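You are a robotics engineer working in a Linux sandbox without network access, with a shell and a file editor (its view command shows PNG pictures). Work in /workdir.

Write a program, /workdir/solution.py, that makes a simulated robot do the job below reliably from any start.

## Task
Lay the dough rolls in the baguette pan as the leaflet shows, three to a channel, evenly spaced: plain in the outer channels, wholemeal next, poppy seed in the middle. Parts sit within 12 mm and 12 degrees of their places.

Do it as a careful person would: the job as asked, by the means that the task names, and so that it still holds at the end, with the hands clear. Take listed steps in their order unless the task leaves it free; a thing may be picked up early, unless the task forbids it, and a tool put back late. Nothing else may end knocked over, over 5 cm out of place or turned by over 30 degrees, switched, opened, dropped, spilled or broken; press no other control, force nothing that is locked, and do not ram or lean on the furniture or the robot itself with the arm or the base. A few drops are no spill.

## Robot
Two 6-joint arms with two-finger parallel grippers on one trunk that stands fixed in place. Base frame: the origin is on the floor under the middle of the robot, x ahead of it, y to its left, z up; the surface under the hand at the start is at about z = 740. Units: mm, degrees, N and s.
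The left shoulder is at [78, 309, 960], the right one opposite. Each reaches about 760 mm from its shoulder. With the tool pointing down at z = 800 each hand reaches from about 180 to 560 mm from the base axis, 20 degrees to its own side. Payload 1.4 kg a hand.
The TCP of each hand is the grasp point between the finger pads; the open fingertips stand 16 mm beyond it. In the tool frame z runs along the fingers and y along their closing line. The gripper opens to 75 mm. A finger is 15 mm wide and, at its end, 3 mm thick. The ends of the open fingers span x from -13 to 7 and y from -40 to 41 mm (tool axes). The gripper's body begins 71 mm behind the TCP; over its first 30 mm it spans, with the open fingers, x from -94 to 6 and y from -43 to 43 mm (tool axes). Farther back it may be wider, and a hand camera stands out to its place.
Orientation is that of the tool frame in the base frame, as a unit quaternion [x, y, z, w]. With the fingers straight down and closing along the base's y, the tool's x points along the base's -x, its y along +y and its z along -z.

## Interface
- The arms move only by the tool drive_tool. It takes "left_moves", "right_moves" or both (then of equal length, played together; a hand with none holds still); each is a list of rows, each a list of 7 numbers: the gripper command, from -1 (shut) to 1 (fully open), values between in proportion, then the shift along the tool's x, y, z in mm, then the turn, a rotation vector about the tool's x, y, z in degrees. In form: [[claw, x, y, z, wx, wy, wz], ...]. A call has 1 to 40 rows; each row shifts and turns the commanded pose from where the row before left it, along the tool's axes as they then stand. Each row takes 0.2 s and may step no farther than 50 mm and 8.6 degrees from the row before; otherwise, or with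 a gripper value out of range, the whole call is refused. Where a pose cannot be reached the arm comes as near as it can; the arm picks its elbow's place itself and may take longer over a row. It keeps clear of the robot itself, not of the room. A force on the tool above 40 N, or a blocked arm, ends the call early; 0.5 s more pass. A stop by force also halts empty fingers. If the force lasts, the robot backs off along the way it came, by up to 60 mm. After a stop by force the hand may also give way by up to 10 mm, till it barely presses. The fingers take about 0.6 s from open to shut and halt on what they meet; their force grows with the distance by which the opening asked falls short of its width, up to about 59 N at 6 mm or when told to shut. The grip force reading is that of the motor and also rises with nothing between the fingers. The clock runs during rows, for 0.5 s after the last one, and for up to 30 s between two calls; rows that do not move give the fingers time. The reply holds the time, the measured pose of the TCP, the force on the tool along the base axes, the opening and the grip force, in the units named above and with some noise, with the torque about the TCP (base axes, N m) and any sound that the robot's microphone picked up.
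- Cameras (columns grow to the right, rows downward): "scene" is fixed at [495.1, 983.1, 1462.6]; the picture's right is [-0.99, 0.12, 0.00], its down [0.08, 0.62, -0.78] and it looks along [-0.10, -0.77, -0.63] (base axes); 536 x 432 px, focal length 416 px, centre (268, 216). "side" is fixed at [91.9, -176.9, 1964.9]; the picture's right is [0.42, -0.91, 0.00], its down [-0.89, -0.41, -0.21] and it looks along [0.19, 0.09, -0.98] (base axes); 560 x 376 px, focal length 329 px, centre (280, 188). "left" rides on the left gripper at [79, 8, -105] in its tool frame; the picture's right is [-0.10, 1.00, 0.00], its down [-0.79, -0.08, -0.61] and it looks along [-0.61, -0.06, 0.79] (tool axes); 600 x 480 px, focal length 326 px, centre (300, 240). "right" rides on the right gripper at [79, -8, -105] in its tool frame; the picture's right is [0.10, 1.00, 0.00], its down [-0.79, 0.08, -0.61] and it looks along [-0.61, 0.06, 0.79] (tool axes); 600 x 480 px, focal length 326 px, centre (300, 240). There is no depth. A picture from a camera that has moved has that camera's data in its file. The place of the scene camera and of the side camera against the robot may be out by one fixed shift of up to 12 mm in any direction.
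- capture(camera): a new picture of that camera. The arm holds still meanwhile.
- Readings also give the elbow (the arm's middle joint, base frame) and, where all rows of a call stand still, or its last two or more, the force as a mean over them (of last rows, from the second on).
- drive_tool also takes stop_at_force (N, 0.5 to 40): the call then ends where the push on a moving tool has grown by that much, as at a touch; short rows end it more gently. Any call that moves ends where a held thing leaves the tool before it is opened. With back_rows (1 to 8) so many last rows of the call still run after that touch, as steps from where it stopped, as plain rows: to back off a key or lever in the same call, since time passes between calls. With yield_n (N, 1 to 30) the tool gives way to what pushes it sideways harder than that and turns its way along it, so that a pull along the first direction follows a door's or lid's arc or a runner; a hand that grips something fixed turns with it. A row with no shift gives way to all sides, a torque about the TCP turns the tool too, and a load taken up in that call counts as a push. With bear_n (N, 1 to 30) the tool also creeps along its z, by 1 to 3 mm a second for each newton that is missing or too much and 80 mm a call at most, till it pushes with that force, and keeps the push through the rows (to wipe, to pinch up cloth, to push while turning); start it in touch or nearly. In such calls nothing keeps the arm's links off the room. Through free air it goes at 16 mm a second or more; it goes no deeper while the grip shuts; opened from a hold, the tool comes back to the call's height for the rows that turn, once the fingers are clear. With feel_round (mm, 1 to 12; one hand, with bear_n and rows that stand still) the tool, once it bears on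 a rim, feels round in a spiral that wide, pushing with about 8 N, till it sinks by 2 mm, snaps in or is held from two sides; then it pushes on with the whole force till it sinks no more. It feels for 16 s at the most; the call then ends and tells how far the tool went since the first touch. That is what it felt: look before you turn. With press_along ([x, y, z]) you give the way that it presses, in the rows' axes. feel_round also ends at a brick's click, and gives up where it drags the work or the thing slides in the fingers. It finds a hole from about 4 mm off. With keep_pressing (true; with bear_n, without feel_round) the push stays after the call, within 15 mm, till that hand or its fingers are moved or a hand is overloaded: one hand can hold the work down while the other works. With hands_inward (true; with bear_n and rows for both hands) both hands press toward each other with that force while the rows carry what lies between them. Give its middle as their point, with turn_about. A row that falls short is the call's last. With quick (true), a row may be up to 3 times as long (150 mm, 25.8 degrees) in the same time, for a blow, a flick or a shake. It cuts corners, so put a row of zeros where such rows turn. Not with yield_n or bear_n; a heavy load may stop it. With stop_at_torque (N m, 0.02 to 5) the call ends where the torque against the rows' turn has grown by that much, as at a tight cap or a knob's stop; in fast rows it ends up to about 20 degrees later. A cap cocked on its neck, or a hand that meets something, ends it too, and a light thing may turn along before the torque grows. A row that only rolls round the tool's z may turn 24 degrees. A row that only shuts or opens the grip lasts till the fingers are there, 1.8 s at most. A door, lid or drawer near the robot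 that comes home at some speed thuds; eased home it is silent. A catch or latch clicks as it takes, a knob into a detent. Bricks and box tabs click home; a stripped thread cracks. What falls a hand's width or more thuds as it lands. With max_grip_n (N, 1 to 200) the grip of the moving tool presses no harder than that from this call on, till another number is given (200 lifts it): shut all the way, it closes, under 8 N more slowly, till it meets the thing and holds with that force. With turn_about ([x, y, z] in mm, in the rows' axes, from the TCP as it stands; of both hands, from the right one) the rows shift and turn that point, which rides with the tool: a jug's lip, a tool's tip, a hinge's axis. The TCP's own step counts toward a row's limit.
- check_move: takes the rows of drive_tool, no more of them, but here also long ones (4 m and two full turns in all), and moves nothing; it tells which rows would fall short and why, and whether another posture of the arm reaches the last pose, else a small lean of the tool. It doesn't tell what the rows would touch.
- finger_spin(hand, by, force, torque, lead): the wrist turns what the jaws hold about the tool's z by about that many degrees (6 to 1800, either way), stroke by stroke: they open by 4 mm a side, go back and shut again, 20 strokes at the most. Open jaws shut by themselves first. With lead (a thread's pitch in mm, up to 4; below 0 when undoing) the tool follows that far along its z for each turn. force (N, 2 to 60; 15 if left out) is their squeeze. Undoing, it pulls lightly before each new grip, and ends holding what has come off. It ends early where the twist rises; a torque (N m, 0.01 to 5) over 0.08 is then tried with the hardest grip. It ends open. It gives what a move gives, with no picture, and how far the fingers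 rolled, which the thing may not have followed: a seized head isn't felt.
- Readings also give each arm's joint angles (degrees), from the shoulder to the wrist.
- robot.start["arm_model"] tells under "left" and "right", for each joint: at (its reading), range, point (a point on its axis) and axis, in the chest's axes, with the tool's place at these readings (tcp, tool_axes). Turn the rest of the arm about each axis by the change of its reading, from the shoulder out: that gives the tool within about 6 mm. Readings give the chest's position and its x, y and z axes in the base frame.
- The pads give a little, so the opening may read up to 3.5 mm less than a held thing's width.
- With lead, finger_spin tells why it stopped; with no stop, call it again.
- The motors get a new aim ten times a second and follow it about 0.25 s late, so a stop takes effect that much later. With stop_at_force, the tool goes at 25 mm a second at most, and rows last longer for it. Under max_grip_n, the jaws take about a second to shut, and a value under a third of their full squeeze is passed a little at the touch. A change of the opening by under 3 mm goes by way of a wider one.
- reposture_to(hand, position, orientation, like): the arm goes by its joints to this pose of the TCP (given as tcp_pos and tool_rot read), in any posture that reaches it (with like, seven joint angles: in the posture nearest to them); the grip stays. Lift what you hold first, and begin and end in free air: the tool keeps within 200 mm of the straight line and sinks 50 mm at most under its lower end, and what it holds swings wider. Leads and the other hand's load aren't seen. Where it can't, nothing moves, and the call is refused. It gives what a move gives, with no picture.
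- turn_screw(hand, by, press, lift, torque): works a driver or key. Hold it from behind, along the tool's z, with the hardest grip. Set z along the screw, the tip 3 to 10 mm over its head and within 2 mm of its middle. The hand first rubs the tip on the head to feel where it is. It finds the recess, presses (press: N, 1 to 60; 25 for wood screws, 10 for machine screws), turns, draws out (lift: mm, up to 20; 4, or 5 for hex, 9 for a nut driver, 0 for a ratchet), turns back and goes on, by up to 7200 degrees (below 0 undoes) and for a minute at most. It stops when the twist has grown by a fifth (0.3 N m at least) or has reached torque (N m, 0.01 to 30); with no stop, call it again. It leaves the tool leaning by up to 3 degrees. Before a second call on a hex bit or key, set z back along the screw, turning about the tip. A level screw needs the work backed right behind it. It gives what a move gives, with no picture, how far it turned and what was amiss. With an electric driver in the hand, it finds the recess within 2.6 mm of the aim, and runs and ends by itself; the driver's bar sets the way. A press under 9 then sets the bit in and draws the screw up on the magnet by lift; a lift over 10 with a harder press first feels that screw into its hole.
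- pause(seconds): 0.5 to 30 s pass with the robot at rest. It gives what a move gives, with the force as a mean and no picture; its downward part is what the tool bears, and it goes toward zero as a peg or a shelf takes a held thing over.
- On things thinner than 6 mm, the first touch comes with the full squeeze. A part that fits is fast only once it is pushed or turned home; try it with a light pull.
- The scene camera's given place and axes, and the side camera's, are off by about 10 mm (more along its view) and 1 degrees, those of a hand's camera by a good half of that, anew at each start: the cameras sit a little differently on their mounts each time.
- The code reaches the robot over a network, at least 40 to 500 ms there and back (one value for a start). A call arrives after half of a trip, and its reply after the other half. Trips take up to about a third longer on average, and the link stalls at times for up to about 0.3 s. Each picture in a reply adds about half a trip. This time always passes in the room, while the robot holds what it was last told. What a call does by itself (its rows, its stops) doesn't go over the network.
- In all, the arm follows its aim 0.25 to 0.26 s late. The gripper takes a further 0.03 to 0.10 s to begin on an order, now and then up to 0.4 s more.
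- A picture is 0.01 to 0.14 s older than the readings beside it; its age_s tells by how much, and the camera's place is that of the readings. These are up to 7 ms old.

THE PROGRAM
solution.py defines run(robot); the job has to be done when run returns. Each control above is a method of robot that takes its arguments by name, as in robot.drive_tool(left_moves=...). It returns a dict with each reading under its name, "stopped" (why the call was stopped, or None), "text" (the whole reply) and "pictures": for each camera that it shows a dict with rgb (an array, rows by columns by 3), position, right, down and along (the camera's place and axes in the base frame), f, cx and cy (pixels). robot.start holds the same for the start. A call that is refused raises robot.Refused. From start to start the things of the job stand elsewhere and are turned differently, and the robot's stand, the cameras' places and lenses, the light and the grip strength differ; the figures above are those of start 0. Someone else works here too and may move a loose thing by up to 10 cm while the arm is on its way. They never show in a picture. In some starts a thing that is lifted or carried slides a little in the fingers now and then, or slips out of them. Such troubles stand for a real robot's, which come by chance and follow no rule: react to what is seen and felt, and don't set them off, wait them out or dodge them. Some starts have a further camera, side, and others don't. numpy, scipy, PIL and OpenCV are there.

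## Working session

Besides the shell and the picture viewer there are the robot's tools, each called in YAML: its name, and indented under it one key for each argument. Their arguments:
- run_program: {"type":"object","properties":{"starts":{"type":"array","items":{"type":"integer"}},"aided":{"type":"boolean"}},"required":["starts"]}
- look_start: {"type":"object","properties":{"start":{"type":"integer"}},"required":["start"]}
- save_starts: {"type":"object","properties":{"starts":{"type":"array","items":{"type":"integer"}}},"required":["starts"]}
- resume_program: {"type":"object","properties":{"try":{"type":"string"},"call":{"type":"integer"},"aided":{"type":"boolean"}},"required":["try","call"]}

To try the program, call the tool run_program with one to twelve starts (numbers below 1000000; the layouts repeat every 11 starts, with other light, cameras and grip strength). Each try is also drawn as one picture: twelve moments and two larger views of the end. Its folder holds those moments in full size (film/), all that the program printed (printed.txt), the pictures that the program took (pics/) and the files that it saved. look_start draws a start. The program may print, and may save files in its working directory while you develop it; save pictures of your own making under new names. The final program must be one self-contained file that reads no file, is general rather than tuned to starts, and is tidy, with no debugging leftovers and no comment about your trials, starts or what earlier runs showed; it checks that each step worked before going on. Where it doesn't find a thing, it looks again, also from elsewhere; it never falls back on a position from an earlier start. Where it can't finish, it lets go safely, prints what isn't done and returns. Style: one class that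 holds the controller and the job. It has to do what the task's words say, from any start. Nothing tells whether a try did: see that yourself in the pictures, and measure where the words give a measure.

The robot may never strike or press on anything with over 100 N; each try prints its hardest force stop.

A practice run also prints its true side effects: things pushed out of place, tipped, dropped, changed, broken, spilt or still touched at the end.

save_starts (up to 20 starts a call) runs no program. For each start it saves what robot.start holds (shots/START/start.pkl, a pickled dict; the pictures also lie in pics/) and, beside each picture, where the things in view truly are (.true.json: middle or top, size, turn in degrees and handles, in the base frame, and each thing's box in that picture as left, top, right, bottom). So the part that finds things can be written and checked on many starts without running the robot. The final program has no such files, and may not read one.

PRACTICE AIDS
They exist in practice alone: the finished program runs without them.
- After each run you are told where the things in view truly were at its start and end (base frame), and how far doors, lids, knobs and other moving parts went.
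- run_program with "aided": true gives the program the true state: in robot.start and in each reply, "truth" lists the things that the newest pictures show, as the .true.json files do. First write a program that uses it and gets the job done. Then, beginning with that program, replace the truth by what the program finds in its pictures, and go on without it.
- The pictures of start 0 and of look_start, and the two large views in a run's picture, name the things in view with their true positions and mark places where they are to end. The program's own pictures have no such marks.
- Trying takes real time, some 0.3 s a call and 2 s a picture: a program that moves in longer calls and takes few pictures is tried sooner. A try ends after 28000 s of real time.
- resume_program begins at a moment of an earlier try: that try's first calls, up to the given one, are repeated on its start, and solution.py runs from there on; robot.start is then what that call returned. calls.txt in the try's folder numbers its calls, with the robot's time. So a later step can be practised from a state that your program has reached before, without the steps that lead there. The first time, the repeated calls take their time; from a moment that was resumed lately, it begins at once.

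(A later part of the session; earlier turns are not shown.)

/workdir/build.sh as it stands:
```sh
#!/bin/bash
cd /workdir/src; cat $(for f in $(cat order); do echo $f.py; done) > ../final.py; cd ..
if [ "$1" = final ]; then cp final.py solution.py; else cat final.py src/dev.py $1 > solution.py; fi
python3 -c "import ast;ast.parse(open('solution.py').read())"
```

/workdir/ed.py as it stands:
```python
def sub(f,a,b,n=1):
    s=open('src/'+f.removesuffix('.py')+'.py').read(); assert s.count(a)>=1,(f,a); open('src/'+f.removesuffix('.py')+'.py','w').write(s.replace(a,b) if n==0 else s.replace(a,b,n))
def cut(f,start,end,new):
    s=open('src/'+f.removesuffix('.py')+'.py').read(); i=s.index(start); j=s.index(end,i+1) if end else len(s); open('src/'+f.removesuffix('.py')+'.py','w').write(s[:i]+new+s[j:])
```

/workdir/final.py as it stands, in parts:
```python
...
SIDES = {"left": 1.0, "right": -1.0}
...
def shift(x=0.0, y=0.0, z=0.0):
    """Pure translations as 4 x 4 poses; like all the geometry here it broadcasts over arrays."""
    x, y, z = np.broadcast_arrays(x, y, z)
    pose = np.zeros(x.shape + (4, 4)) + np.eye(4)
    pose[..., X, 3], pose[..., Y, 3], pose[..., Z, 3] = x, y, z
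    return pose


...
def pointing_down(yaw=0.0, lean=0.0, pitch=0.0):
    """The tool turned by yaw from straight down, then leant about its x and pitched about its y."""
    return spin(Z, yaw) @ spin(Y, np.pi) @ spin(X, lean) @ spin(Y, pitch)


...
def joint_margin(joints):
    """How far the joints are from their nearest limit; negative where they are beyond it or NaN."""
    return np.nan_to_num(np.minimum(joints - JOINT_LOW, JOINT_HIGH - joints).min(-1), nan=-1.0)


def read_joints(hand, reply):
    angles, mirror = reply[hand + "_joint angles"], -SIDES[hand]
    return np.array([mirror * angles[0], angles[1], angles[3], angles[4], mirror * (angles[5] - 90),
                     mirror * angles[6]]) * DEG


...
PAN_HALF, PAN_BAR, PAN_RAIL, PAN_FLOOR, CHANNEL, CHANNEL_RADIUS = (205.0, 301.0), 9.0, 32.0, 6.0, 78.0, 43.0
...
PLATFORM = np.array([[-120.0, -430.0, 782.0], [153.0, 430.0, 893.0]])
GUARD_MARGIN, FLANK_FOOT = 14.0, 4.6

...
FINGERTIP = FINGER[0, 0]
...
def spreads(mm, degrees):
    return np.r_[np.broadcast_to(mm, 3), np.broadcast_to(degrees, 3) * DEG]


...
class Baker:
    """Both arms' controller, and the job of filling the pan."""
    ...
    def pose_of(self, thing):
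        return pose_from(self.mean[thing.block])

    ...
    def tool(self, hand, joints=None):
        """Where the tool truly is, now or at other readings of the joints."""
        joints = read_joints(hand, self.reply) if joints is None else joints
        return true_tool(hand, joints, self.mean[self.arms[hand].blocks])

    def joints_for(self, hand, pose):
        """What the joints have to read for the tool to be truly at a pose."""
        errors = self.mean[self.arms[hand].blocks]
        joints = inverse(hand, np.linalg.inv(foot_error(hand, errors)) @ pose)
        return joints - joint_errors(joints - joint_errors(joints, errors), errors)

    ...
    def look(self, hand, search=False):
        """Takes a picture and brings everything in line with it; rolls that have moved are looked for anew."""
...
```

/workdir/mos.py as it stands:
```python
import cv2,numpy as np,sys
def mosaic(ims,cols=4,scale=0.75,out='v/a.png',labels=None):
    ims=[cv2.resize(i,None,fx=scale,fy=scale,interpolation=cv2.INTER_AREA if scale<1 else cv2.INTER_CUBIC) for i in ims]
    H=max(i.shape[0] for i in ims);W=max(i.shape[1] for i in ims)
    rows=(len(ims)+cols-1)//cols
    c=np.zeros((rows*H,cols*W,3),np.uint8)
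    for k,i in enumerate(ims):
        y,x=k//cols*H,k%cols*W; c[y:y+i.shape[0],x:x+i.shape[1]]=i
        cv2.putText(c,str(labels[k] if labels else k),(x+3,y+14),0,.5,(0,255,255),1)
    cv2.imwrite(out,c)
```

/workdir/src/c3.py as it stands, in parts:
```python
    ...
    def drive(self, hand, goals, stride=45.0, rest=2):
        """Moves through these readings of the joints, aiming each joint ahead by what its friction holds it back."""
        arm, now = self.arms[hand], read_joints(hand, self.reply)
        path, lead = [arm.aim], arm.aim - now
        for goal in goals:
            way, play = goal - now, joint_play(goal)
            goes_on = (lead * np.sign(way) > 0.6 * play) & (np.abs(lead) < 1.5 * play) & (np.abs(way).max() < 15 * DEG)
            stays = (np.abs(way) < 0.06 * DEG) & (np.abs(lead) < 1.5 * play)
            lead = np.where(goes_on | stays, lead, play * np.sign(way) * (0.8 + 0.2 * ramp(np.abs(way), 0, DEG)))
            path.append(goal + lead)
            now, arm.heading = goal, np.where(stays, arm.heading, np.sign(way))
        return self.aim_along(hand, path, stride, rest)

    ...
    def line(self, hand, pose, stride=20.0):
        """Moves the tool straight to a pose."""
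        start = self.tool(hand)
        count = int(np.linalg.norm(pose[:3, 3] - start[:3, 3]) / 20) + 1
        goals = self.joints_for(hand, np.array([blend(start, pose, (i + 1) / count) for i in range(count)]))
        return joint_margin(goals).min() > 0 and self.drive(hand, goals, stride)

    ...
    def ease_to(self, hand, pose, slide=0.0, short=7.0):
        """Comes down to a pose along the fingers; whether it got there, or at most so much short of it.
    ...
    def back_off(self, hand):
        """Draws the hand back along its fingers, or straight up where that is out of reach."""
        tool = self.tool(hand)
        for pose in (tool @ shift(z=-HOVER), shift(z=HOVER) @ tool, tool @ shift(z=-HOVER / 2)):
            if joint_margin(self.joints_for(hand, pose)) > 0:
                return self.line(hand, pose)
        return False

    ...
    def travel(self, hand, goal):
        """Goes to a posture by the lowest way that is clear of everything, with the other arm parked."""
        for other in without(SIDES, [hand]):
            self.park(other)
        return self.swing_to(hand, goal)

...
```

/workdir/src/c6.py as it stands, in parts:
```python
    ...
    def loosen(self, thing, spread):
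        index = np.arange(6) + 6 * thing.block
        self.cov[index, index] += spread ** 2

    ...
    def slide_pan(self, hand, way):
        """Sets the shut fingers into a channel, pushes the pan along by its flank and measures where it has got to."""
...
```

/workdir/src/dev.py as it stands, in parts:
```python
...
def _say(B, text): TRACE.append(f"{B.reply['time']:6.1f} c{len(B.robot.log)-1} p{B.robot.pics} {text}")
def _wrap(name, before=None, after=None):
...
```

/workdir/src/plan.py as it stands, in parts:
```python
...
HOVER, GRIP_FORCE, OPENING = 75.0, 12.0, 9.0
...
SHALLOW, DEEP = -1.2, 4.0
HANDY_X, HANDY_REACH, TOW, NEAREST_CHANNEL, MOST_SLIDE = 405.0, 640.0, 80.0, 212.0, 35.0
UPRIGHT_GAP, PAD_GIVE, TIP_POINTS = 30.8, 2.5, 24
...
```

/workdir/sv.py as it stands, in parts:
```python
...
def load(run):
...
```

```bash
cd /workdir && cat off.py; for r in 021_start3 023_start3 033_start3; do echo == $r; grep -A32 "def slide_pan" runs/$r/solution.py | head -30; done; cat > t_sl.py <<'E'
exec(open('off.py').read())
run=sys.argv[1]; L=pickle.load(open(run+'/log.pkl','rb'))
for i in range(int(sys.argv[2]),min(int(sys.argv[3]),len(L))):
    n,k,r=L[i]
    if 'left_tcp_pos' in r: print(i,n,len(k.get('left_moves',[])),r['left_tcp_pos'],r['left_force'],r['stopped'],[(t['centre']) for t in r.get('truth',[]) if 'pan' in t['name']])
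E
python3 t_sl.py runs/023_start3 28 38; python3 t_sl.py runs/033_start3 30 38; python3 t_sl.py runs/021_start3 30 38;python3 t_sl.py runs/021_start3 46 58
```

```text
import pickle,sys,time,glob,os
os.environ['OMP_NUM_THREADS']=os.environ['OPENBLAS_NUM_THREADS']='1'
exec(''.join(open(f'src/{f}.py').read() for f in open('src/order').read().split()))
from mos import mosaic
np.set_printoptions(precision=1,suppress=True,linewidth=190)
def shots(run):
    L=pickle.load(open(run+'/log.pkl','rb')); B=Baker(SimpleNamespace(start=L[0][2])); out=[]; note=None
    for n,k,r in L:
        if 'left_tcp_pos' in r: B.reply=r
        if n=='note': note=k
        if n=='capture' and k['camera'] in SIDES:
            v=B.view_from(k['camera'],r['pictures'][k['camera']]); v.note=note; v.reply=B.reply; out.append(v)
    return B,out
def draw(v,sights,K=1):
    im=np.clip((v.rgb[...,::-1]/255)**.75*270,0,255).astype(np.uint8); im=cv2.resize(im,None,fx=K,fy=K).copy()
    for s in sights:
        for p,ok in zip(s.pixels[:,2],s.found): cv2.circle(im,tuple(np.round((p+.5)*K-.5).astype(int).tolist()),1,(0,255,0) if ok else (0,0,255),-1)
    return im
def kind_of(t): return [k for k in KINDS if k in t['name']][0]
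def axis_of(t):
    return np.array(t['centre'],float)-[0,0,1.7*np.cos(t['tilt']*DEG)]
def show(B,v,K=1):
    S=B.sight(v,[v.fingers,*B.things()])
    for s in S:
        m,st=nearest_edges(edge_scores(v,s.thing.kind,s.pixels,s.normals,7),1.5); s.found=(np.abs(m)<1.5)&(st>.45)
    return draw(v,S,K)
== 021_start3
    def slide_pan(self, hand, way):
        """Sets the shut fingers into a channel, draws the pan along by its flank and measures where it has got to."""
        def fingers_at(across):
            return (self.pose_of(self.pan) @ shift(CHANNEL + across, 0, 20 + FINGERTIP)
                    @ pointing_down(-SIDES[hand] * np.pi / 2))

        self.arms[hand].gap = 0.0
        if not self.travel(hand, self.joints_for(hand, fingers_at(8) @ shift(z=-HOVER))):
            return
        self.look(hand)
        start, flank = fingers_at(8), fingers_at(29)
        if self.ease_to(hand, start):
            self.line(hand, fingers_at(33 + way), 4)
            moved = max((self.tool(hand) - flank)[X, 3], 0)
            self.line(hand, shift(moved) @ start, 8)
            self.mean[self.pan.block, X] += moved
            self.loosen(self.pan, spreads([7, 3, 0], [1, 0, 0]))
        self.back_off(hand)
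        for name, (*posture, gap) in product(SIDES, STATIONS[1:3]):
            self.arms[name].gap = gap
            self.travel(name, inverse(name, station(name, *posture)))
            self.look(name)

    def inspect(self):
        """Looks at every place in the pan once more."""
        points = np.array([place.pose[:3, 3] for place in self.places()])
        left = np.ones(len(points))
        for _ in range(7):
            if left.max() < 0.5:
                break
== 023_start3
    def slide_pan(self, hand, way):
        """Sets the shut fingers into a channel, pushes the pan along by its flank and measures where it has got to."""
        def fingers_at(across, height=20):
            return (self.pose_of(self.pan) @ shift(CHANNEL + across, 0, height + FINGERTIP)
                    @ pointing_down(-SIDES[hand] * np.pi / 2))

        self.arms[hand].gap = 0.0
        if not self.travel(hand, self.joints_for(hand, fingers_at(8) @ shift(z=-HOVER))):
            return
        self.look(hand)
        if self.ease_to(hand, fingers_at(8)):
            moved, beyond = 0.0, 15.0
            while moved < way - 3 and beyond < 90 and abs(self.reply[hand + "_force"][X]) < 25:
                beyond += max(way - moved, 8) * 0.8
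                if not self.drive(hand, [self.joints_for(hand, fingers_at(30 + beyond, 12))], 4):
                    break
                tip = (np.linalg.inv(self.pose_of(self.pan)) @ self.tool(hand) @ shift(z=FINGERTIP))[:3, 3]
                moved = tip[X] - CHANNEL - flank_at(tip[Z])
            self.mean[self.pan.block, X] += np.clip(moved, 0, way + 10)
            self.drive(hand, [self.joints_for(hand, fingers_at(12, 26))], 8)
            self.loosen(self.pan, spreads([7, 3, 0], [1, 0, 0]))
        self.back_off(hand)
        for name, (*posture, gap) in product(SIDES, STATIONS[1:3]):
            self.arms[name].gap = gap
            self.travel(name, inverse(name, station(name, *posture)))
            self.look(name)

    def inspect(self):
        """Looks at every place in the pan once more."""
        points = np.array([place.pose[:3, 3] for place in self.places()])
== 033_start3
    def slide_pan(self, hand, way):
        """Sets the shut fingers into a channel, pushes the pan along by its flank and measures where it has got to."""
        def fingers_at(across, height=20):
            return (self.pose_of(self.pan) @ shift(CHANNEL + across, 0, height + FINGERTIP)
                    @ pointing_down(-SIDES[hand] * np.pi / 2))

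        self.arms[hand].gap = 0.0
        if not self.travel(hand, self.joints_for(hand, fingers_at(8) @ shift(z=-HOVER))):
            return
        self.look(hand)
        if self.ease_to(hand, fingers_at(8)):
            moved, beyond = 0.0, 15.0
            while moved < way - 3 and beyond < 90 and abs(self.reply[hand + "_force"][X]) < 25:
                beyond += max(way - moved, 8) * 0.8
                if not self.drive(hand, [self.joints_for(hand, fingers_at(23 + beyond, 12))], 4):
                    break
                tip = (np.linalg.inv(self.pose_of(self.pan)) @ self.tool(hand) @ shift(z=FINGERTIP))[:3, 3]
                moved = tip[X] - CHANNEL - FLANK_FOOT - tip[Z]
            self.mean[self.pan.block, X] += np.clip(moved, 0, way + 10)
            self.drive(hand, [self.joints_for(hand, fingers_at(12, 26))], 8)
            self.loosen(self.pan, spreads([7, 3, 0], [1, 0, 0]))
        self.back_off(hand)
        for name, (*posture, gap) in product(SIDES, STATIONS[1:3]):
            self.arms[name].gap = gap
            self.travel(name, inverse(name, station(name, *posture)))
            self.look(name)

    def inspect(self):
        """Looks at every place in the pan once more."""
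        points = np.array([place.pose[:3, 3] for place in self.places()])
28 drive_tool 21 [409.3, 28.7, 849.1] [-4.6, 3.8, -0.1] None [[330.0, 45.0, 757.0]]
30 drive_tool 10 [412.6, 31.4, 789.8] [-0.2, -1.6, 1.1] None [[330.0, 45.0, 757.0]]
31 drive_tool 4 [413.2, 31.5, 777.9] [0.4, -0.5, 2.0] None [[330.0, 45.0, 757.0]]
32 drive_tool 19 [433.0, 37.9, 773.7] [-11.7, 3.2, 4.9] None [[330.0, 45.0, 757.0]]
33 drive_tool 9 [453.0, 37.2, 778.5] [-14.0, 4.6, 5.6] None [[345.0, 45.0, 757.0]]
34 drive_tool 7 [471.0, 34.1, 780.6] [-10.7, 3.1, 6.8] None [[358.0, 45.0, 757.0]]
35 drive_tool 13 [444.5, 34.1, 780.5] [5.7, -4.4, -1.1] None [[358.0, 45.0, 757.0]]
36 drive_tool 7 [445.3, 34.9, 852.8] [0.0, 0.1, -1.7] None [[358.0, 45.0, 757.0]]
37 drive_tool 15 [322.3, 322.5, 1024.2] [2.1, 0.8, 1.6] None [[358.0, 45.0, 757.0]]
30 drive_tool 11 [412.9, 33.2, 784.6] [-0.1, -1.1, 1.6] None [[330.0, 45.0, 757.0]]
31 drive_tool 3 [410.7, 34.9, 773.7] [-1.2, 0.9, 1.6] None [[330.0, 45.0, 757.0]]
32 drive_tool 5 [416.2, 33.3, 775.2] [3.7, -4.1, -0.8] None [[330.0, 45.0, 757.0]]
33 drive_tool 3 [413.1, 34.6, 775.7] [3.1, -2.4, -2.5] None [[330.0, 45.0, 757.0]]
34 drive_tool 3 [416.5, 33.3, 780.3] [5.2, -4.4, -0.6] None [[330.0, 45.0, 757.0]]
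35 drive_tool 18 [443.7, 29.4, 786.1] [-11.1, 2.4, 9.2] None [[330.0, 45.0, 757.0]]
36 drive_tool 10 [450.9, 30.4, 786.1] [-14.3, 2.3, 9.2] None [[332.0, 45.0, 757.0]]
30 drive_tool 10 [422.1, 40.0, 792.6] [-0.4, -1.8, 3.1] None [[330.0, 45.0, 757.0]]
31 drive_tool 4 [419.8, 41.9, 779.5] [0.1, -0.3, 2.0] None [[330.0, 45.0, 757.0]]
32 drive_tool 4 [421.5, 41.5, 777.6] [-4.2, 3.0, 1.2] None [[330.0, 45.0, 757.0]]
33 drive_tool 5 [423.3, 40.1, 781.2] [-0.9, 0.9, -2.4] None [[330.0, 45.0, 757.0]]
34 drive_tool 21 [449.2, 39.4, 787.7] [-11.3, 4.3, 3.3] None [[330.0, 45.0, 757.0]]
35 drive_tool 11 [446.4, 39.2, 790.9] [7.1, -3.6, 2.6] None [[330.0, 45.0, 757.0]]
36 drive_tool 8 [441.4, 43.0, 863.4] [-0.7, 1.1, -1.9] None [[330.0, 45.0, 757.0]]
37 drive_tool 15 [324.0, 323.0, 1024.3] [2.4, -0.1, 1.3] None [[330.0, 45.0, 757.0]]
46 drive_tool 0 [192.3, 489.3, 1056.2] [1.8, 1.1, 1.9] None [[330.0, 45.0, 757.0]]
47 drive_tool 21 [417.7, 34.3, 848.4] [-2.1, 1.0, 0.2] None [[330.0, 45.0, 757.0]]
49 drive_tool 10 [421.1, 38.2, 790.7] [-0.1, 0.0, 1.3] None [[330.0, 45.0, 757.0]]
50 drive_tool 4 [418.9, 41.3, 777.5] [-1.4, 0.8, 2.2] None [[330.0, 45.0, 757.0]]
51 drive_tool 7 [423.8, 39.8, 780.0] [-0.8, 0.4, -1.1] None [[330.0, 45.0, 757.0]]
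52 drive_tool 21 [444.8, 42.0, 782.3] [-13.2, 4.4, 3.4] None [[335.0, 45.0, 757.0]]
53 drive_tool 11 [421.4, 39.2, 778.2] [5.9, -4.5, -2.4] None [[335.0, 45.0, 757.0]]
54 drive_tool 7 [424.1, 38.1, 856.4] [-0.1, 0.8, -2.2] None [[335.0, 45.0, 757.0]]
55 drive_tool 15 [323.2, 323.8, 1023.4] [2.9, 0.3, 1.8] None [[335.0, 45.0, 757.0]]
57 drive_tool 13 [424.4, 103.8, 999.4] [-4.7, 2.0, -0.9] None [[335.0, 45.0, 757.0]]
```

```bash
cd /workdir && mkdir -p old/src11 && cp src/* old/src11/ && cat > e39.py <<'E'
from ed import *
sub('c3','''        arm, now = self.arms[hand], read_joints(hand, self.reply)
        path, lead = [arm.aim], arm.aim - now
''','''        if joint_margin(np.array(goals)).min() < 0:
            return False
        arm, now = self.arms[hand], read_joints(hand, self.reply)
        path, lead = [arm.aim], arm.aim - now
''')
sub('c3','''        return joint_margin(goals).min() > 0 and self.drive(hand, goals, stride)''','''        return self.drive(hand, goals, stride)''')
cut('c6','    def slide_pan(','        self.back_off(hand)\n        for name, (*posture','''    def slide_pan(self, hand, way):
        """Sets the shut fingers into a channel, pushes the pan along by its flank and measures where it has got to."""
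        def fingers_at(across, height):
            return (self.pose_of(self.pan) @ shift(across, 0, height + FINGERTIP)
                    @ pointing_down(-SIDES[hand] * np.pi / 2))

        self.arms[hand].gap = 0.0
        if not self.travel(hand, self.joints_for(hand, fingers_at(5, 20 + HOVER))):
            return
        self.look(hand)
        if self.ease_to(hand, fingers_at(5, 17)):
            moved, height = 0.0, 6.0
            for across in np.arange(25, 130, 7):
                pushed = self.drive(hand, [self.joints_for(hand, fingers_at(across, height))], 4)
                x, _, z, _ = np.linalg.inv(self.pose_of(self.pan)) @ self.tool(hand) @ [0, 0, FINGERTIP, 1]
                moved = max(x - z - FLANK_FOOT - FINGER_GIVE, 0)
                if not pushed or moved > way - 4 or z > PAN_RAIL or abs(self.reply[hand + "_force"][X]) > 25:
                    break
                # The soft arm lets the fingers ride up the flank.
                height = np.clip(height - 0.6 * (z - 18), -12, height)
            self.mean[self.pan.block, X] += moved
            self.drive(hand, [self.joints_for(hand, fingers_at(10, 26))], 8)
            self.loosen(self.pan, spreads([7, 3, 0], [1, 0, 0]))
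''')
sub('shapes','GUARD_MARGIN, FLANK_FOOT = 14.0, 4.6','GUARD_MARGIN, FLANK_FOOT, FINGER_GIVE = 14.0, 4.6, 6.0')
E
python3 e39.py; grep -n "joint_margin" src/c3.py src/c6.py; cat > x15.py <<'E'

Baker.fill_pan = lambda B: None
_wrap('drive', after=lambda B, r, hand, goals, *a, **k: _say(B, f"   push pan {[t['centre'] for t in B.reply.get('truth', []) if 'pan' in t['name']]} est {B.mean[B.pan.block,:2]}") if a == (4,) else None)
E
./build.sh x15.py
```

```text
src/c3.py:25:        if joint_margin(np.array(goals)).min() < 0:
src/c3.py:91:            if joint_margin(self.joints_for(hand, pose)) > 0:
src/c3.py:123:        if joint_margin(goal) < 0:
```

run_program:
  starts: [3,14,25,36]
  aided: true

```text
start 3: the program ran to its end; ended at 138 s after 59 calls; force stops 0; side effects: none; picture: runs/034_start3/film.png
truly, at the start (base frame, mm): five channel baguette pan middle [330.0, 45.0, 757.0], turned -90.0 degrees; plain dough roll middle [159.0, 507.0, 767.0], turned -88.0 degrees; poppy seed dough roll middle [217.0, 506.0, 767.0], turned -91.0 degrees; wholemeal dough roll middle [276.0, 512.0, 767.0], turned -88.0 degrees; plain dough roll middle [334.0, 515.0, 767.0], turned -88.0 degrees; wholemeal dough roll middle [666.0, 326.0, 756.0], turned 14.0 degrees; wholemeal dough roll middle [683.0, 465.0, 755.0], turned 98.0 degrees; plain dough roll middle [448.0, 519.0, 767.0], turned -48.0 degrees; poppy seed dough roll middle [569.0, 512.0, 767.0], turned -89.0 degrees; wholemeal dough roll middle [195.0, -386.0, 767.0], turned -94.0 degrees; plain dough roll middle [253.0, -387.0, 767.0], turned -93.0 degrees; plain dough roll middle [312.0, -388.0, 767.0], turned -96.0 degrees; poppy seed dough roll middle [363.0, -459.0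, 767.0], turned 87.0 degrees; wholemeal dough roll middle [429.0, -396.0, 767.0], turned -95.0 degrees; plain dough roll middle [527.0, -463.0, 767.0], turned 33.0 degrees; wholemeal dough roll middle [675.0, -294.0, 755.0], turned 127.0 degrees
truly, at the end (base frame, mm): five channel baguette pan middle [362.0, 48.0, 757.0], turned -90.0 degrees; plain dough roll middle [159.0, 507.0, 767.0], turned -88.0 degrees; poppy seed dough roll middle [217.0, 506.0, 767.0], turned -91.0 degrees; wholemeal dough roll middle [276.0, 512.0, 767.0], turned -88.0 degrees; plain dough roll middle [334.0, 515.0, 767.0], turned -88.0 degrees; wholemeal dough roll middle [666.0, 326.0, 756.0], turned 14.0 degrees; wholemeal dough roll middle [683.0, 465.0, 755.0], turned 98.0 degrees; plain dough roll middle [448.0, 519.0, 767.0], turned -48.0 degrees; poppy seed dough roll middle [569.0, 512.0, 767.0], turned -89.0 degrees; wholemeal dough roll middle [195.0, -386.0, 767.0], turned -94.0 degrees; plain dough roll middle [253.0, -387.0, 767.0], turned -93.0 degrees; plain dough roll middle [312.0, -388.0, 767.0], turned -96.0 degrees; poppy seed dough roll middle [363.0, -459.0, 767.0], turned 87.0 degrees; wholemeal dough roll middle [429.0, -396.0, 767.0], turned -95.0 degrees; plain dough roll middle [527.0, -463.0, 767.0], turned 33.0 degrees; wholemeal dough roll middle [675.0, -294.0, 755.0], turned 127.0 degrees
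Not done: no roll lies right in channel 1 at 190 mm, channel 1 at -190 mm, channel 1 at 0 mm, channel 2 at 190 mm, channel 2 at -190 mm, channel 2 at 0 mm, channel 3 at 190 mm, channel 3 at -190 mm, channel 3 at 0 mm, channel 4 at 190 mm, channel 4 at -190 mm, channel 4 at 0 mm, channel 5 at 190 mm, channel 5 at -190 mm, channel 5 at 0 mm

start 14: the program ran to its end; ended at 135 s after 60 calls; force stops 0; side effects: none; picture: runs/034_start14/film.png
truly, at the start (base frame, mm): five channel baguette pan middle [330.0, 45.0, 757.0], turned -90.0 degrees; plain dough roll middle [159.0, 507.0, 767.0], turned -88.0 degrees; poppy seed dough roll middle [217.0, 506.0, 767.0], turned -91.0 degrees; wholemeal dough roll middle [276.0, 512.0, 767.0], turned -88.0 degrees; plain dough roll middle [334.0, 515.0, 767.0], turned -88.0 degrees; wholemeal dough roll middle [666.0, 326.0, 756.0], turned 14.0 degrees; wholemeal dough roll middle [683.0, 465.0, 755.0], turned 98.0 degrees; plain dough roll middle [448.0, 519.0, 767.0], turned -48.0 degrees; poppy seed dough roll middle [569.0, 512.0, 767.0], turned -89.0 degrees; wholemeal dough roll middle [195.0, -386.0, 767.0], turned -94.0 degrees; plain dough roll middle [253.0, -387.0, 767.0], turned -93.0 degrees; plain dough roll middle [312.0, -388.0, 767.0], turned -96.0 degrees; poppy seed dough roll middle [363.0, -459.0, 767.0], turned 87.0 degrees; wholemeal dough roll middle [429.0, -396.0, 767.0], turned -95.0 degrees; plain dough roll middle [527.0, -463.0, 767.0], turned 33.0 degrees; wholemeal dough roll middle [675.0, -294.0, 755.0], turned 127.0 degrees
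truly, at the end (base frame, mm): five channel baguette pan middle [362.0, 48.0, 757.0], turned -90.0 degrees; plain dough roll middle [159.0, 507.0, 767.0], turned -88.0 degrees; poppy seed dough roll middle [217.0, 506.0, 767.0], turned -91.0 degrees; wholemeal dough roll middle [276.0, 512.0, 767.0], turned -88.0 degrees; plain dough roll middle [334.0, 515.0, 767.0], turned -88.0 degrees; wholemeal dough roll middle [666.0, 326.0, 756.0], turned 14.0 degrees; wholemeal dough roll middle [683.0, 465.0, 755.0], turned 98.0 degrees; plain dough roll middle [448.0, 519.0, 767.0], turned -48.0 degrees; poppy seed dough roll middle [569.0, 512.0, 767.0], turned -89.0 degrees; wholemeal dough roll middle [195.0, -386.0, 767.0], turned -94.0 degrees; plain dough roll middle [253.0, -387.0, 767.0], turned -93.0 degrees; plain dough roll middle [312.0, -388.0, 767.0], turned -96.0 degrees; poppy seed dough roll middle [363.0, -459.0, 767.0], turned 87.0 degrees; wholemeal dough roll middle [429.0, -396.0, 767.0], turned -95.0 degrees; plain dough roll middle [527.0, -463.0, 767.0], turned 33.0 degrees; wholemeal dough roll middle [675.0, -294.0, 755.0], turned 127.0 degrees
Not done: no roll lies right in channel 1 at 190 mm, channel 1 at -190 mm, channel 1 at 0 mm, channel 2 at 190 mm, channel 2 at -190 mm, channel 2 at 0 mm, channel 3 at 190 mm, channel 3 at -190 mm, channel 3 at 0 mm, channel 4 at 190 mm, channel 4 at -190 mm, channel 4 at 0 mm, channel 5 at 190 mm, channel 5 at -190 mm, channel 5 at 0 mm

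start 25: the program ran to its end; ended at 153 s after 57 calls; force stops 0; side effects: none; picture: runs/034_start25/film.png
truly, at the start (base frame, mm): five channel baguette pan middle [330.0, 45.0, 757.0], turned -90.0 degrees; plain dough roll middle [159.0, 507.0, 767.0], turned -88.0 degrees; poppy seed dough roll middle [217.0, 506.0, 767.0], turned -91.0 degrees; wholemeal dough roll middle [276.0, 512.0, 767.0], turned -88.0 degrees; plain dough roll middle [334.0, 515.0, 767.0], turned -88.0 degrees; wholemeal dough roll middle [666.0, 326.0, 756.0], turned 14.0 degrees; wholemeal dough roll middle [683.0, 465.0, 755.0], turned 98.0 degrees; plain dough roll middle [448.0, 519.0, 767.0], turned -48.0 degrees; poppy seed dough roll middle [569.0, 512.0, 767.0], turned -89.0 degrees; wholemeal dough roll middle [195.0, -386.0, 767.0], turned -94.0 degrees; plain dough roll middle [253.0, -387.0, 767.0], turned -93.0 degrees; plain dough roll middle [312.0, -388.0, 767.0], turned -96.0 degrees; poppy seed dough roll middle [363.0, -459.0, 767.0], turned 87.0 degrees; wholemeal dough roll middle [429.0, -396.0, 767.0], turned -95.0 degrees; plain dough roll middle [527.0, -463.0, 767.0], turned 33.0 degrees; wholemeal dough roll middle [675.0, -294.0, 755.0], turned 127.0 degrees
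truly, at the end (base frame, mm): five channel baguette pan middle [362.0, 47.0, 757.0], turned -90.0 degrees; plain dough roll middle [159.0, 507.0, 767.0], turned -88.0 degrees; poppy seed dough roll middle [217.0, 506.0, 767.0], turned -91.0 degrees; wholemeal dough roll middle [276.0, 512.0, 767.0], turned -88.0 degrees; plain dough roll middle [334.0, 515.0, 767.0], turned -88.0 degrees; wholemeal dough roll middle [666.0, 326.0, 756.0], turned 14.0 degrees; wholemeal dough roll middle [683.0, 465.0, 755.0], turned 98.0 degrees; plain dough roll middle [448.0, 519.0, 767.0], turned -48.0 degrees; poppy seed dough roll middle [569.0, 512.0, 767.0], turned -89.0 degrees; wholemeal dough roll middle [195.0, -386.0, 767.0], turned -94.0 degrees; plain dough roll middle [253.0, -387.0, 767.0], turned -93.0 degrees; plain dough roll middle [312.0, -388.0, 767.0], turned -96.0 degrees; poppy seed dough roll middle [363.0, -459.0, 767.0], turned 87.0 degrees; wholemeal dough roll middle [429.0, -396.0, 767.0], turned -95.0 degrees; plain dough roll middle [527.0, -463.0, 767.0], turned 33.0 degrees; wholemeal dough roll middle [675.0, -294.0, 755.0], turned 127.0 degrees
Not done: no roll lies right in channel 1 at 190 mm, channel 1 at -190 mm, channel 1 at 0 mm, channel 2 at 190 mm, channel 2 at -190 mm, channel 2 at 0 mm, channel 3 at 190 mm, channel 3 at -190 mm, channel 3 at 0 mm, channel 4 at 190 mm, channel 4 at -190 mm, channel 4 at 0 mm, channel 5 at 190 mm, channel 5 at -190 mm, channel 5 at 0 mm

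start 36: the program ran to its end; ended at 140 s after 58 calls; force stops 0; side effects: none; picture: runs/034_start36/film.png
truly, at the start (base frame, mm): five channel baguette pan middle [330.0, 45.0, 757.0], turned -90.0 degrees; plain dough roll middle [159.0, 507.0, 767.0], turned -88.0 degrees; poppy seed dough roll middle [217.0, 506.0, 767.0], turned -91.0 degrees; wholemeal dough roll middle [276.0, 512.0, 767.0], turned -88.0 degrees; plain dough roll middle [334.0, 515.0, 767.0], turned -88.0 degrees; wholemeal dough roll middle [666.0, 326.0, 756.0], turned 14.0 degrees; wholemeal dough roll middle [683.0, 465.0, 755.0], turned 98.0 degrees; plain dough roll middle [448.0, 519.0, 767.0], turned -48.0 degrees; poppy seed dough roll middle [569.0, 512.0, 767.0], turned -89.0 degrees; wholemeal dough roll middle [195.0, -386.0, 767.0], turned -94.0 degrees; plain dough roll middle [253.0, -387.0, 767.0], turned -93.0 degrees; plain dough roll middle [312.0, -388.0, 767.0], turned -96.0 degrees; poppy seed dough roll middle [363.0, -459.0, 767.0], turned 87.0 degrees; wholemeal dough roll middle [429.0, -396.0, 767.0], turned -95.0 degrees; plain dough roll middle [527.0, -463.0, 767.0], turned 33.0 degrees; wholemeal dough roll middle [675.0, -294.0, 755.0], turned 127.0 degrees
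truly, at the end (base frame, mm): five channel baguette pan middle [362.0, 46.0, 757.0], turned -90.0 degrees; plain dough roll middle [159.0, 507.0, 767.0], turned -88.0 degrees; poppy seed dough roll middle [217.0, 506.0, 767.0], turned -91.0 degrees; wholemeal dough roll middle [276.0, 512.0, 767.0], turned -88.0 degrees; plain dough roll middle [334.0, 515.0, 767.0], turned -88.0 degrees; wholemeal dough roll middle [666.0, 326.0, 756.0], turned 14.0 degrees; wholemeal dough roll middle [683.0, 465.0, 755.0], turned 98.0 degrees; plain dough roll middle [448.0, 519.0, 767.0], turned -48.0 degrees; poppy seed dough roll middle [569.0, 512.0, 767.0], turned -89.0 degrees; wholemeal dough roll middle [195.0, -386.0, 767.0], turned -94.0 degrees; plain dough roll middle [253.0, -387.0, 767.0], turned -93.0 degrees; plain dough roll middle [312.0, -388.0, 767.0], turned -96.0 degrees; poppy seed dough roll middle [363.0, -459.0, 767.0], turned 87.0 degrees; wholemeal dough roll middle [429.0, -396.0, 767.0], turned -95.0 degrees; plain dough roll middle [527.0, -463.0, 767.0], turned 33.0 degrees; wholemeal dough roll middle [675.0, -294.0, 755.0], turned 127.0 degrees
Not done: no roll lies right in channel 1 at 190 mm, channel 1 at -190 mm, channel 1 at 0 mm, channel 2 at 190 mm, channel 2 at -190 mm, channel 2 at 0 mm, channel 3 at 190 mm, channel 3 at -190 mm, channel 3 at 0 mm, channel 4 at 190 mm, channel 4 at -190 mm, channel 4 at 0 mm, channel 5 at 190 mm, channel 5 at -190 mm, channel 5 at 0 mm
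```

```bash
cd /workdir && for s in 3 14 25 36; do grep -v "look\|pressed\|back " runs/034_start$s/trace.txt | cut -c1-170 | head -20; grep pressed runs/034_start$s/trace.txt | sed 's/.*tool//' | tr '\n' ' '; echo; done
```

```text
  44.5 c26 p12 map pan [329.1  45.7] y0.1 true [330.0, 45.0, 757.0] rolls 14
  80.0 c32 p13   ease True miss[ 0.3 -0.3 -0.5] [334.6  45.4 772.5] lean0 pitch-0 F[ 2.9 -3.3 -0.7]
  82.5 c33 p13    push pan [[330.0, 45.0, 757.0]] est [329.2  45.6]
  84.4 c34 p13    push pan [[330.0, 45.0, 757.0]] est [329.2  45.6]
  85.9 c35 p13    push pan [[330.0, 45.0, 757.0]] est [329.2  45.6]
  87.4 c36 p13    push pan [[330.0, 45.0, 757.0]] est [329.2  45.6]
  89.1 c37 p13    push pan [[330.0, 45.0, 757.0]] est [329.2  45.6]
  90.6 c38 p13    push pan [[330.0, 45.0, 757.0]] est [329.2  45.6]
  92.1 c39 p13    push pan [[330.0, 45.0, 757.0]] est [329.2  45.6]
  93.8 c40 p13    push pan [[338.0, 46.0, 757.0]] est [329.2  45.6]
  95.3 c41 p13    push pan [[340.0, 46.0, 757.0]] est [329.2  45.6]
  97.0 c42 p13    push pan [[345.0, 46.0, 757.0]] est [329.2  45.6]
  98.5 c43 p13    push pan [[349.0, 47.0, 757.0]] est [329.2  45.6]
 100.0 c44 p13    push pan [[349.0, 47.0, 757.0]] est [329.2  45.6]
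 101.5 c45 p13    push pan [[356.0, 47.0, 757.0]] est [329.2  45.6]
 103.0 c46 p13    push pan [[361.0, 48.0, 757.0]] est [329.2  45.6]
 104.5 c47 p13    push pan [[362.0, 48.0, 757.0]] est [329.2  45.6]
 132.3 c58 p17 slid ('left', np.float64(35.0)) pan [362.3  48.2] y0.3 true [('five channel baguette pan', [362.0, 48.0, 757.0], -90.0)]
 137.7 c59 p17 estimated offsets 
 [347.4  43.6 768.5] F[-5.7  2.7  4.3]  [348.   44.4 767.7] F[-6.6  2.   6.8]  [349.4  44.2 768.1] F[-8.5  1.7  6.6]  [350.2  44.7 768.1] F[-8.8  2.5  5.5]  [350.9  45.1 768.2] F[-11.1   3.    5.1]  [352.2  44.9 767.9] F[-12.    2.2   6.9]  [352.7  45.3 767.7] F[-12.4   1.1   9.3]  [363.1  45.4 770.9] F[-8.2 -0.8  7.4]  [365.4  46.7 770.4] F[-12.3   1.2   8.9]  [371.2  46.4 772. ] F[-11.5   1.4   8.5]  [376.4  47.1 772.8] F[-12.8   2.3   8. ]  [377.2  47.3 772.9] F[-13.8   1.8   9.2]  [385.9  47.6 773.9] F[-14.8   3.1   9.2]  [391.3  47.8 775.5] F[-13.9   2.6   9.6]  [393.2  47.8 775.2] F[-15.9   2.2   9.6] 
  42.9 c26 p12 map pan [326.5  45.2] y0.1 true [330.0, 45.0, 757.0] rolls 13
  78.8 c33 p13   ease True miss[-0.7 -0.7 -1. ] [330.9  44.5 772. ] lean0 pitch0 F[ 0.3  0.5 -1.5]
  81.6 c34 p13    push pan [[330.0, 45.0, 757.0]] est [326.6  45.2]
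  83.4 c35 p13    push pan [[330.0, 45.0, 757.0]] est [326.6  45.2]
  84.8 c36 p13    push pan [[330.0, 45.0, 757.0]] est [326.6  45.2]
  86.2 c37 p13    push pan [[330.0, 45.0, 757.0]] est [326.6  45.2]
  87.6 c38 p13    push pan [[330.0, 45.0, 757.0]] est [326.6  45.2]
  89.0 c39 p13    push pan [[330.0, 45.0, 757.0]] est [326.6  45.2]
  90.6 c40 p13    push pan [[334.0, 46.0, 757.0]] est [326.6  45.2]
  92.0 c41 p13    push pan [[334.0, 46.0, 757.0]] est [326.6  45.2]
  93.8 c42 p13    push pan [[342.0, 46.0, 757.0]] est [326.6  45.2]
  95.2 c43 p13    push pan [[342.0, 46.0, 757.0]] est [326.6  45.2]
  96.8 c44 p13    push pan [[347.0, 47.0, 757.0]] est [326.6  45.2]
  98.2 c45 p13    push pan [[347.0, 47.0, 757.0]] est [326.6  45.2]
  99.6 c46 p13    push pan [[356.0, 48.0, 757.0]] est [326.6  45.2]
 101.2 c47 p13    push pan [[358.0, 48.0, 757.0]] est [326.6  45.2]
 102.6 c48 p13    push pan [[362.0, 48.0, 757.0]] est [326.6  45.2]
 129.4 c59 p17 slid ('left', np.float64(35.0)) pan [359.3  48.7] y0.3 true [('five channel baguette pan', [362.0, 48.0, 757.0], -90.0)]
 134.5 c60 p17 estimated offsets 
 [345.4  43.5 766.8] F[-5.8  2.6  5.7]  [346.9  43.8 767.2] F[-6.6  1.4  4.5]  [348.1  44.  767.4] F[-8.  2.  6.]  [348.8  44.  767.4] F[-9.   1.1  5.6]  [349.7  43.9 767.3] F[-11.2   3.1   7.2]  [350.3  44.8 766.6] F[-10.9   1.6   7.1]  [356.3  45.1 768.2] F[-10.7   2.2   6.9]  [356.9  45.4 767.6] F[-13.4   1.   10. ]  [367.6  46.2 770.8] F[-11.8   3.4   6.7]  [367.9  46.  771. ] F[-13.1   2.4  10.8]  [373.6  47.2 771.9] F[-12.2   2.    7.9]  [374.6  46.9 771.9] F[-14.9   1.4   9.1]  [385.4  47.6 774.5] F[-12.4   2.3   8.3]  [388.8  47.6 775. ] F[-11.8   1.6   8.4]  [394.3  47.8 776.1] F[-14.8   3.1   9.8] 
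  52.4 c26 p12 map pan [328.9  45.3] y0.3 true [330.0, 45.0, 757.0] rolls 13
  88.0 c31 p13   ease True miss[-0.9 -0.8 -0.3] [333.1  44.4 772.7] lean-0 pitch-0 F[0.3 0.1 0.5]
  90.7 c32 p13    push pan [[330.0, 45.0, 757.0]] est [329.   45.2]
  92.9 c33 p13    push pan [[330.0, 45.0, 757.0]] est [329.   45.2]
  94.6 c34 p13    push pan [[330.0, 45.0, 757.0]] est [329.   45.2]
  96.6 c35 p13    push pan [[330.0, 45.0, 757.0]] est [329.   45.2]
  98.4 c36 p13    push pan [[330.0, 45.0, 757.0]] est [329.   45.2]
 100.2 c37 p13    push pan [[330.0, 45.0, 757.0]] est [329.   45.2]
 102.1 c38 p13    push pan [[337.0, 45.0, 757.0]] est [329.   45.2]
 104.1 c39 p13    push pan [[340.0, 46.0, 757.0]] est [329.   45.2]
 105.9 c40 p13    push pan [[341.0, 46.0, 757.0]] est [329.   45.2]
 108.0 c41 p13    push pan [[347.0, 46.0, 757.0]] est [329.   45.2]
 110.0 c42 p13    push pan [[347.0, 46.0, 757.0]] est [329.   45.2]
 112.0 c43 p13    push pan [[358.0, 47.0, 757.0]] est [329.   45.2]
 113.7 c44 p13    push pan [[358.0, 47.0, 757.0]] est [329.   45.2]
 115.7 c45 p13    push pan [[362.0, 47.0, 757.0]] est [329.   45.2]
 146.7 c56 p17 slid ('left', np.float64(35.0)) pan [365.5  47.3] y0.2 true [('five channel baguette pan', [362.0, 47.0, 757.0], -90.0)]
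 152.7 c57 p17 estimated offsets 
 [345.9  48.2 765.3] F[-4.7  3.   3. ]  [346.8  48.2 764.7] F[-7.4  4.   4.2]  [347.6  49.  764.5] F[-8.3  3.5  5.6]  [348.4  49.  764.5] F[-10.6   2.5   6.3]  [349.3  49.  764.2] F[-10.4   2.6   5.8]  [350.1  49.4 764.5] F[-11.3   3.5   7.4]  [359.1  49.5 767. ] F[-11.9   3.1   6. ]  [363.1  49.8 767.7] F[-11.7   3.1   7. ]  [365.7  49.9 768.1] F[-12.3   2.4   9.4]  [373.2  49.9 770.1] F[-12.    2.2   6.7]  [373.1  50.4 769.1] F[-14.2   1.8   8.6]  [385.1  50.6 771.3] F[-11.1   3.5   6.7]  [385.5  51.3 770.6] F[-14.    3.    8.4]  [391.9  51.  772.2] F[-14.4   3.4   6.3] 
  45.9 c26 p12 map pan [328.1  45.3] y0.2 true [330.0, 45.0, 757.0] rolls 14
  82.0 c32 p13   ease True miss[-1.4  0.1 -0.7] [331.9  45.3 772.4] lean-0 pitch0 F[-0.2 -0.8  1.4]
  84.5 c33 p13    push pan [[330.0, 45.0, 757.0]] est [328.3  45.2]
  86.5 c34 p13    push pan [[330.0, 45.0, 757.0]] est [328.3  45.2]
  88.2 c35 p13    push pan [[330.0, 45.0, 757.0]] est [328.3  45.2]
  89.8 c36 p13    push pan [[330.0, 45.0, 757.0]] est [328.3  45.2]
  91.5 c37 p13    push pan [[334.0, 45.0, 757.0]] est [328.3  45.2]
  93.1 c38 p13    push pan [[334.0, 45.0, 757.0]] est [328.3  45.2]
  94.7 c39 p13    push pan [[338.0, 45.0, 757.0]] est [328.3  45.2]
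  96.5 c40 p13    push pan [[342.0, 45.0, 757.0]] est [328.3  45.2]
  98.0 c41 p13    push pan [[346.0, 45.0, 757.0]] est [328.3  45.2]
  99.6 c42 p13    push pan [[349.0, 46.0, 757.0]] est [328.3  45.2]
 101.1 c43 p13    push pan [[349.0, 46.0, 757.0]] est [328.3  45.2]
 102.7 c44 p13    push pan [[362.0, 46.0, 757.0]] est [328.3  45.2]
 104.3 c45 p13    push pan [[362.0, 46.0, 757.0]] est [328.3  45.2]
 105.8 c46 p13    push pan [[362.0, 46.0, 757.0]] est [328.3  45.2]
 134.5 c57 p17 slid ('left', np.float64(35.0)) pan [362.5  46.4] y0.4 true [('five channel baguette pan', [362.0, 46.0, 757.0], -90.0)]
 140.0 c58 p17 estimated offsets 
 [340.   49.2 763.4] F[-5.8  4.3  2. ]  [340.7  49.8 762.9] F[-7.2  2.4  4.2]  [342.5  49.9 763.4] F[-9.5  2.8  4.4]  [342.9  50.2 763.6] F[-10.3   3.9   4.9]  [349.7  50.3 765.1] F[-9.9  3.   5.3]  [350.2  50.6 764.7] F[-11.7   2.6   5.6]  [356.2  50.9 765.7] F[-11.    2.5   7.2]  [363.7  49.9 768. ] F[-10.8   2.9   5.3]  [368.3  50.4 769. ] F[-12.7   2.2   6.6]  [372.   50.8 769.5] F[-11.9   3.1   6.4]  [373.2  51.2 769.6] F[-13.2   3.1   7.2]  [386.2  51.2 770.3] F[-10.5   2.6   6.1]  [386.7  51.9 769.8] F[-14.1   3.7   6.1]  [387.7  51.6 770. ] F[-15.3   2.9   8.8] 
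```

View /workdir/runs/034_start3/film.png

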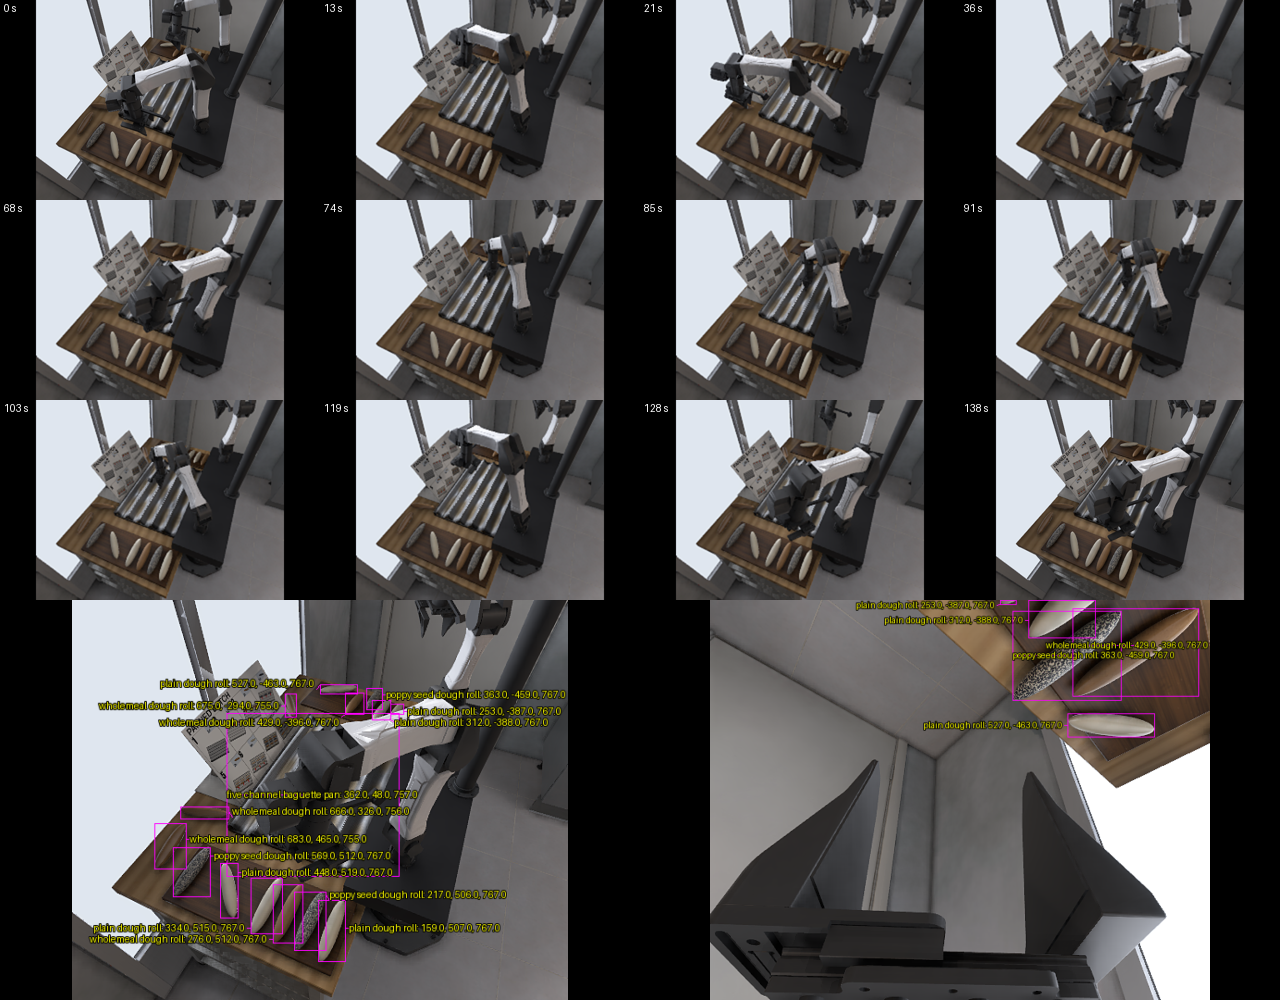

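```bash
cd /workdir && python3 - <<'E'
from ed import *
sub('plan','212.0, 35.0','212.0, 31.0')
E
cat sv10.py; cat sv9.py; cat snap.py; cat lk.py
```

```text
exec(open('sv.py').read().split("if __name__")[0])
run='runs/'+sys.argv[1]
B,V,T=load(run)
print([ (t['name'][:6],t['centre']) for t in T if 'roll' not in t['name']])
fo=B.find_outline
def fo2(views,kind,start):
    t=fo(views,kind,start); print(views[0].hand,kind,values_of(start)[[0,1,3]]*[1,1,1/DEG],B.mean[t.block][[0,1,3]]*[1,1,1/DEG],len(B.rolls)); return t
B.find_outline=fo2
ms=B.map_side
def ms2(views):
    p=ms(views); print('side',p and B.mean[p.block][[0,1,3]]*[1,1,1/DEG],len(B.rolls), B.mean[views[0].blocks[:2]]/DEG, B.mean[views[0].blocks[3:]]*[1,1,1,1/DEG,1/DEG,1/DEG]); global ims; ims+= [show(B,v) for v in views]; return p
B.map_side=ms2; ims=[]
print(B.map_table(V))
im=np.vstack([np.hstack(ims[i:i+4]) for i in (0,4,8)]); cv2.imwrite('crop.png',cv2.resize(im,None,fx=.8,fy=.8,interpolation=cv2.INTER_AREA))
exec(open('sv.py').read().split("if __name__")[0])
if __name__=='__main__':
    with Pool(2) as p:
        for t,c in p.imap(one,['runs/'+a for a in sys.argv[1:]]): print(t,flush=True)
from replay import *
exec(open('snapfn.py').read())
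run='runs/'+sys.argv[1]; G={}; exec(compile(open(run+'/solution.py').read(),'sol','exec'),G); look=G['Baker'].look; S={}
def spy(B,hand,search=False):
    S[len(B.robot.log)]=(_snapshot(B),search); return look(B,hand,search)
G['Baker'].look=spy; G['Baker'].run=lambda B:(B.survey() and (B.make_room(),B.fill_pan()))
try: G['run'](Replay(run))
except Done: pass
pickle.dump(S,open(run+'/snaps.pkl','wb')); print(run,len(S))
"""restores the state before a look and repeats the look with the present code"""
exec(open('off.py').read())
from replay import files
import copy
class Looks:
    def __init__(s,run):
        s.run=run; run='runs/'+run; s.L=pickle.load(open(run+'/log.pkl','rb')); s.S=pickle.load(open(run+'/snaps.pkl','rb')); s.F=files(run)
        s.base=Baker(SimpleNamespace(start=s.L[0][2]))
    def restore(s,c):
        st,search=copy.deepcopy(s.S[c]); B=copy.copy(s.base); B.__dict__.update(st); B.rng=np.random.default_rng(0)
        for h in SIDES: B.arms[h].open_view=s.base.arms[h].open_view
        if isinstance(B.boards,list): B.boards=dict(zip(SIDES,B.boards))
        for r in B.rolls+B.lost:
            for k,v in dict(restings=0,strikes=0,slips=0,old_belief=None,last_yaw=0).items(): r.__dict__.setdefault(k,v)
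        h=s.L[c][1]['camera']; B.reply=[l[2] for l in s.L[:c] if 'left_tcp_pos' in l[2]][-1]
        B.snap=lambda hand:B.view_from(h,dict(s.L[c][2]['pictures'][h],rgb=cv2.imread(s.F[c])[...,::-1].copy()))
        B.robot=SimpleNamespace(pause=lambda **k:B.reply)
        return B,h,search
    def truth(s,c,B,roll):
        pose=B.pose_of(roll)
        for h,a in B.arms.items():
            if a.held is roll: pose=B.tool(h)@pose
        T=[t for t in s.L[c][2]['truth'] if 'roll' in t['name']]
        if not T: return None,np.full(3,999.)
        t=min(T,key=lambda t:np.linalg.norm(axis_of(t)-pose[:3,3])); return t,pose[:3,3]-axis_of(t)
def crop(v,sight,size=260,K=1):
    x,y=(sight.pixels[:,2].mean(0)*K).astype(int); return np.pad(draw(v,[sight],K),((size//2,)*2,(size//2,)*2,(0,0)))[y:y+size,x:x+size]
```

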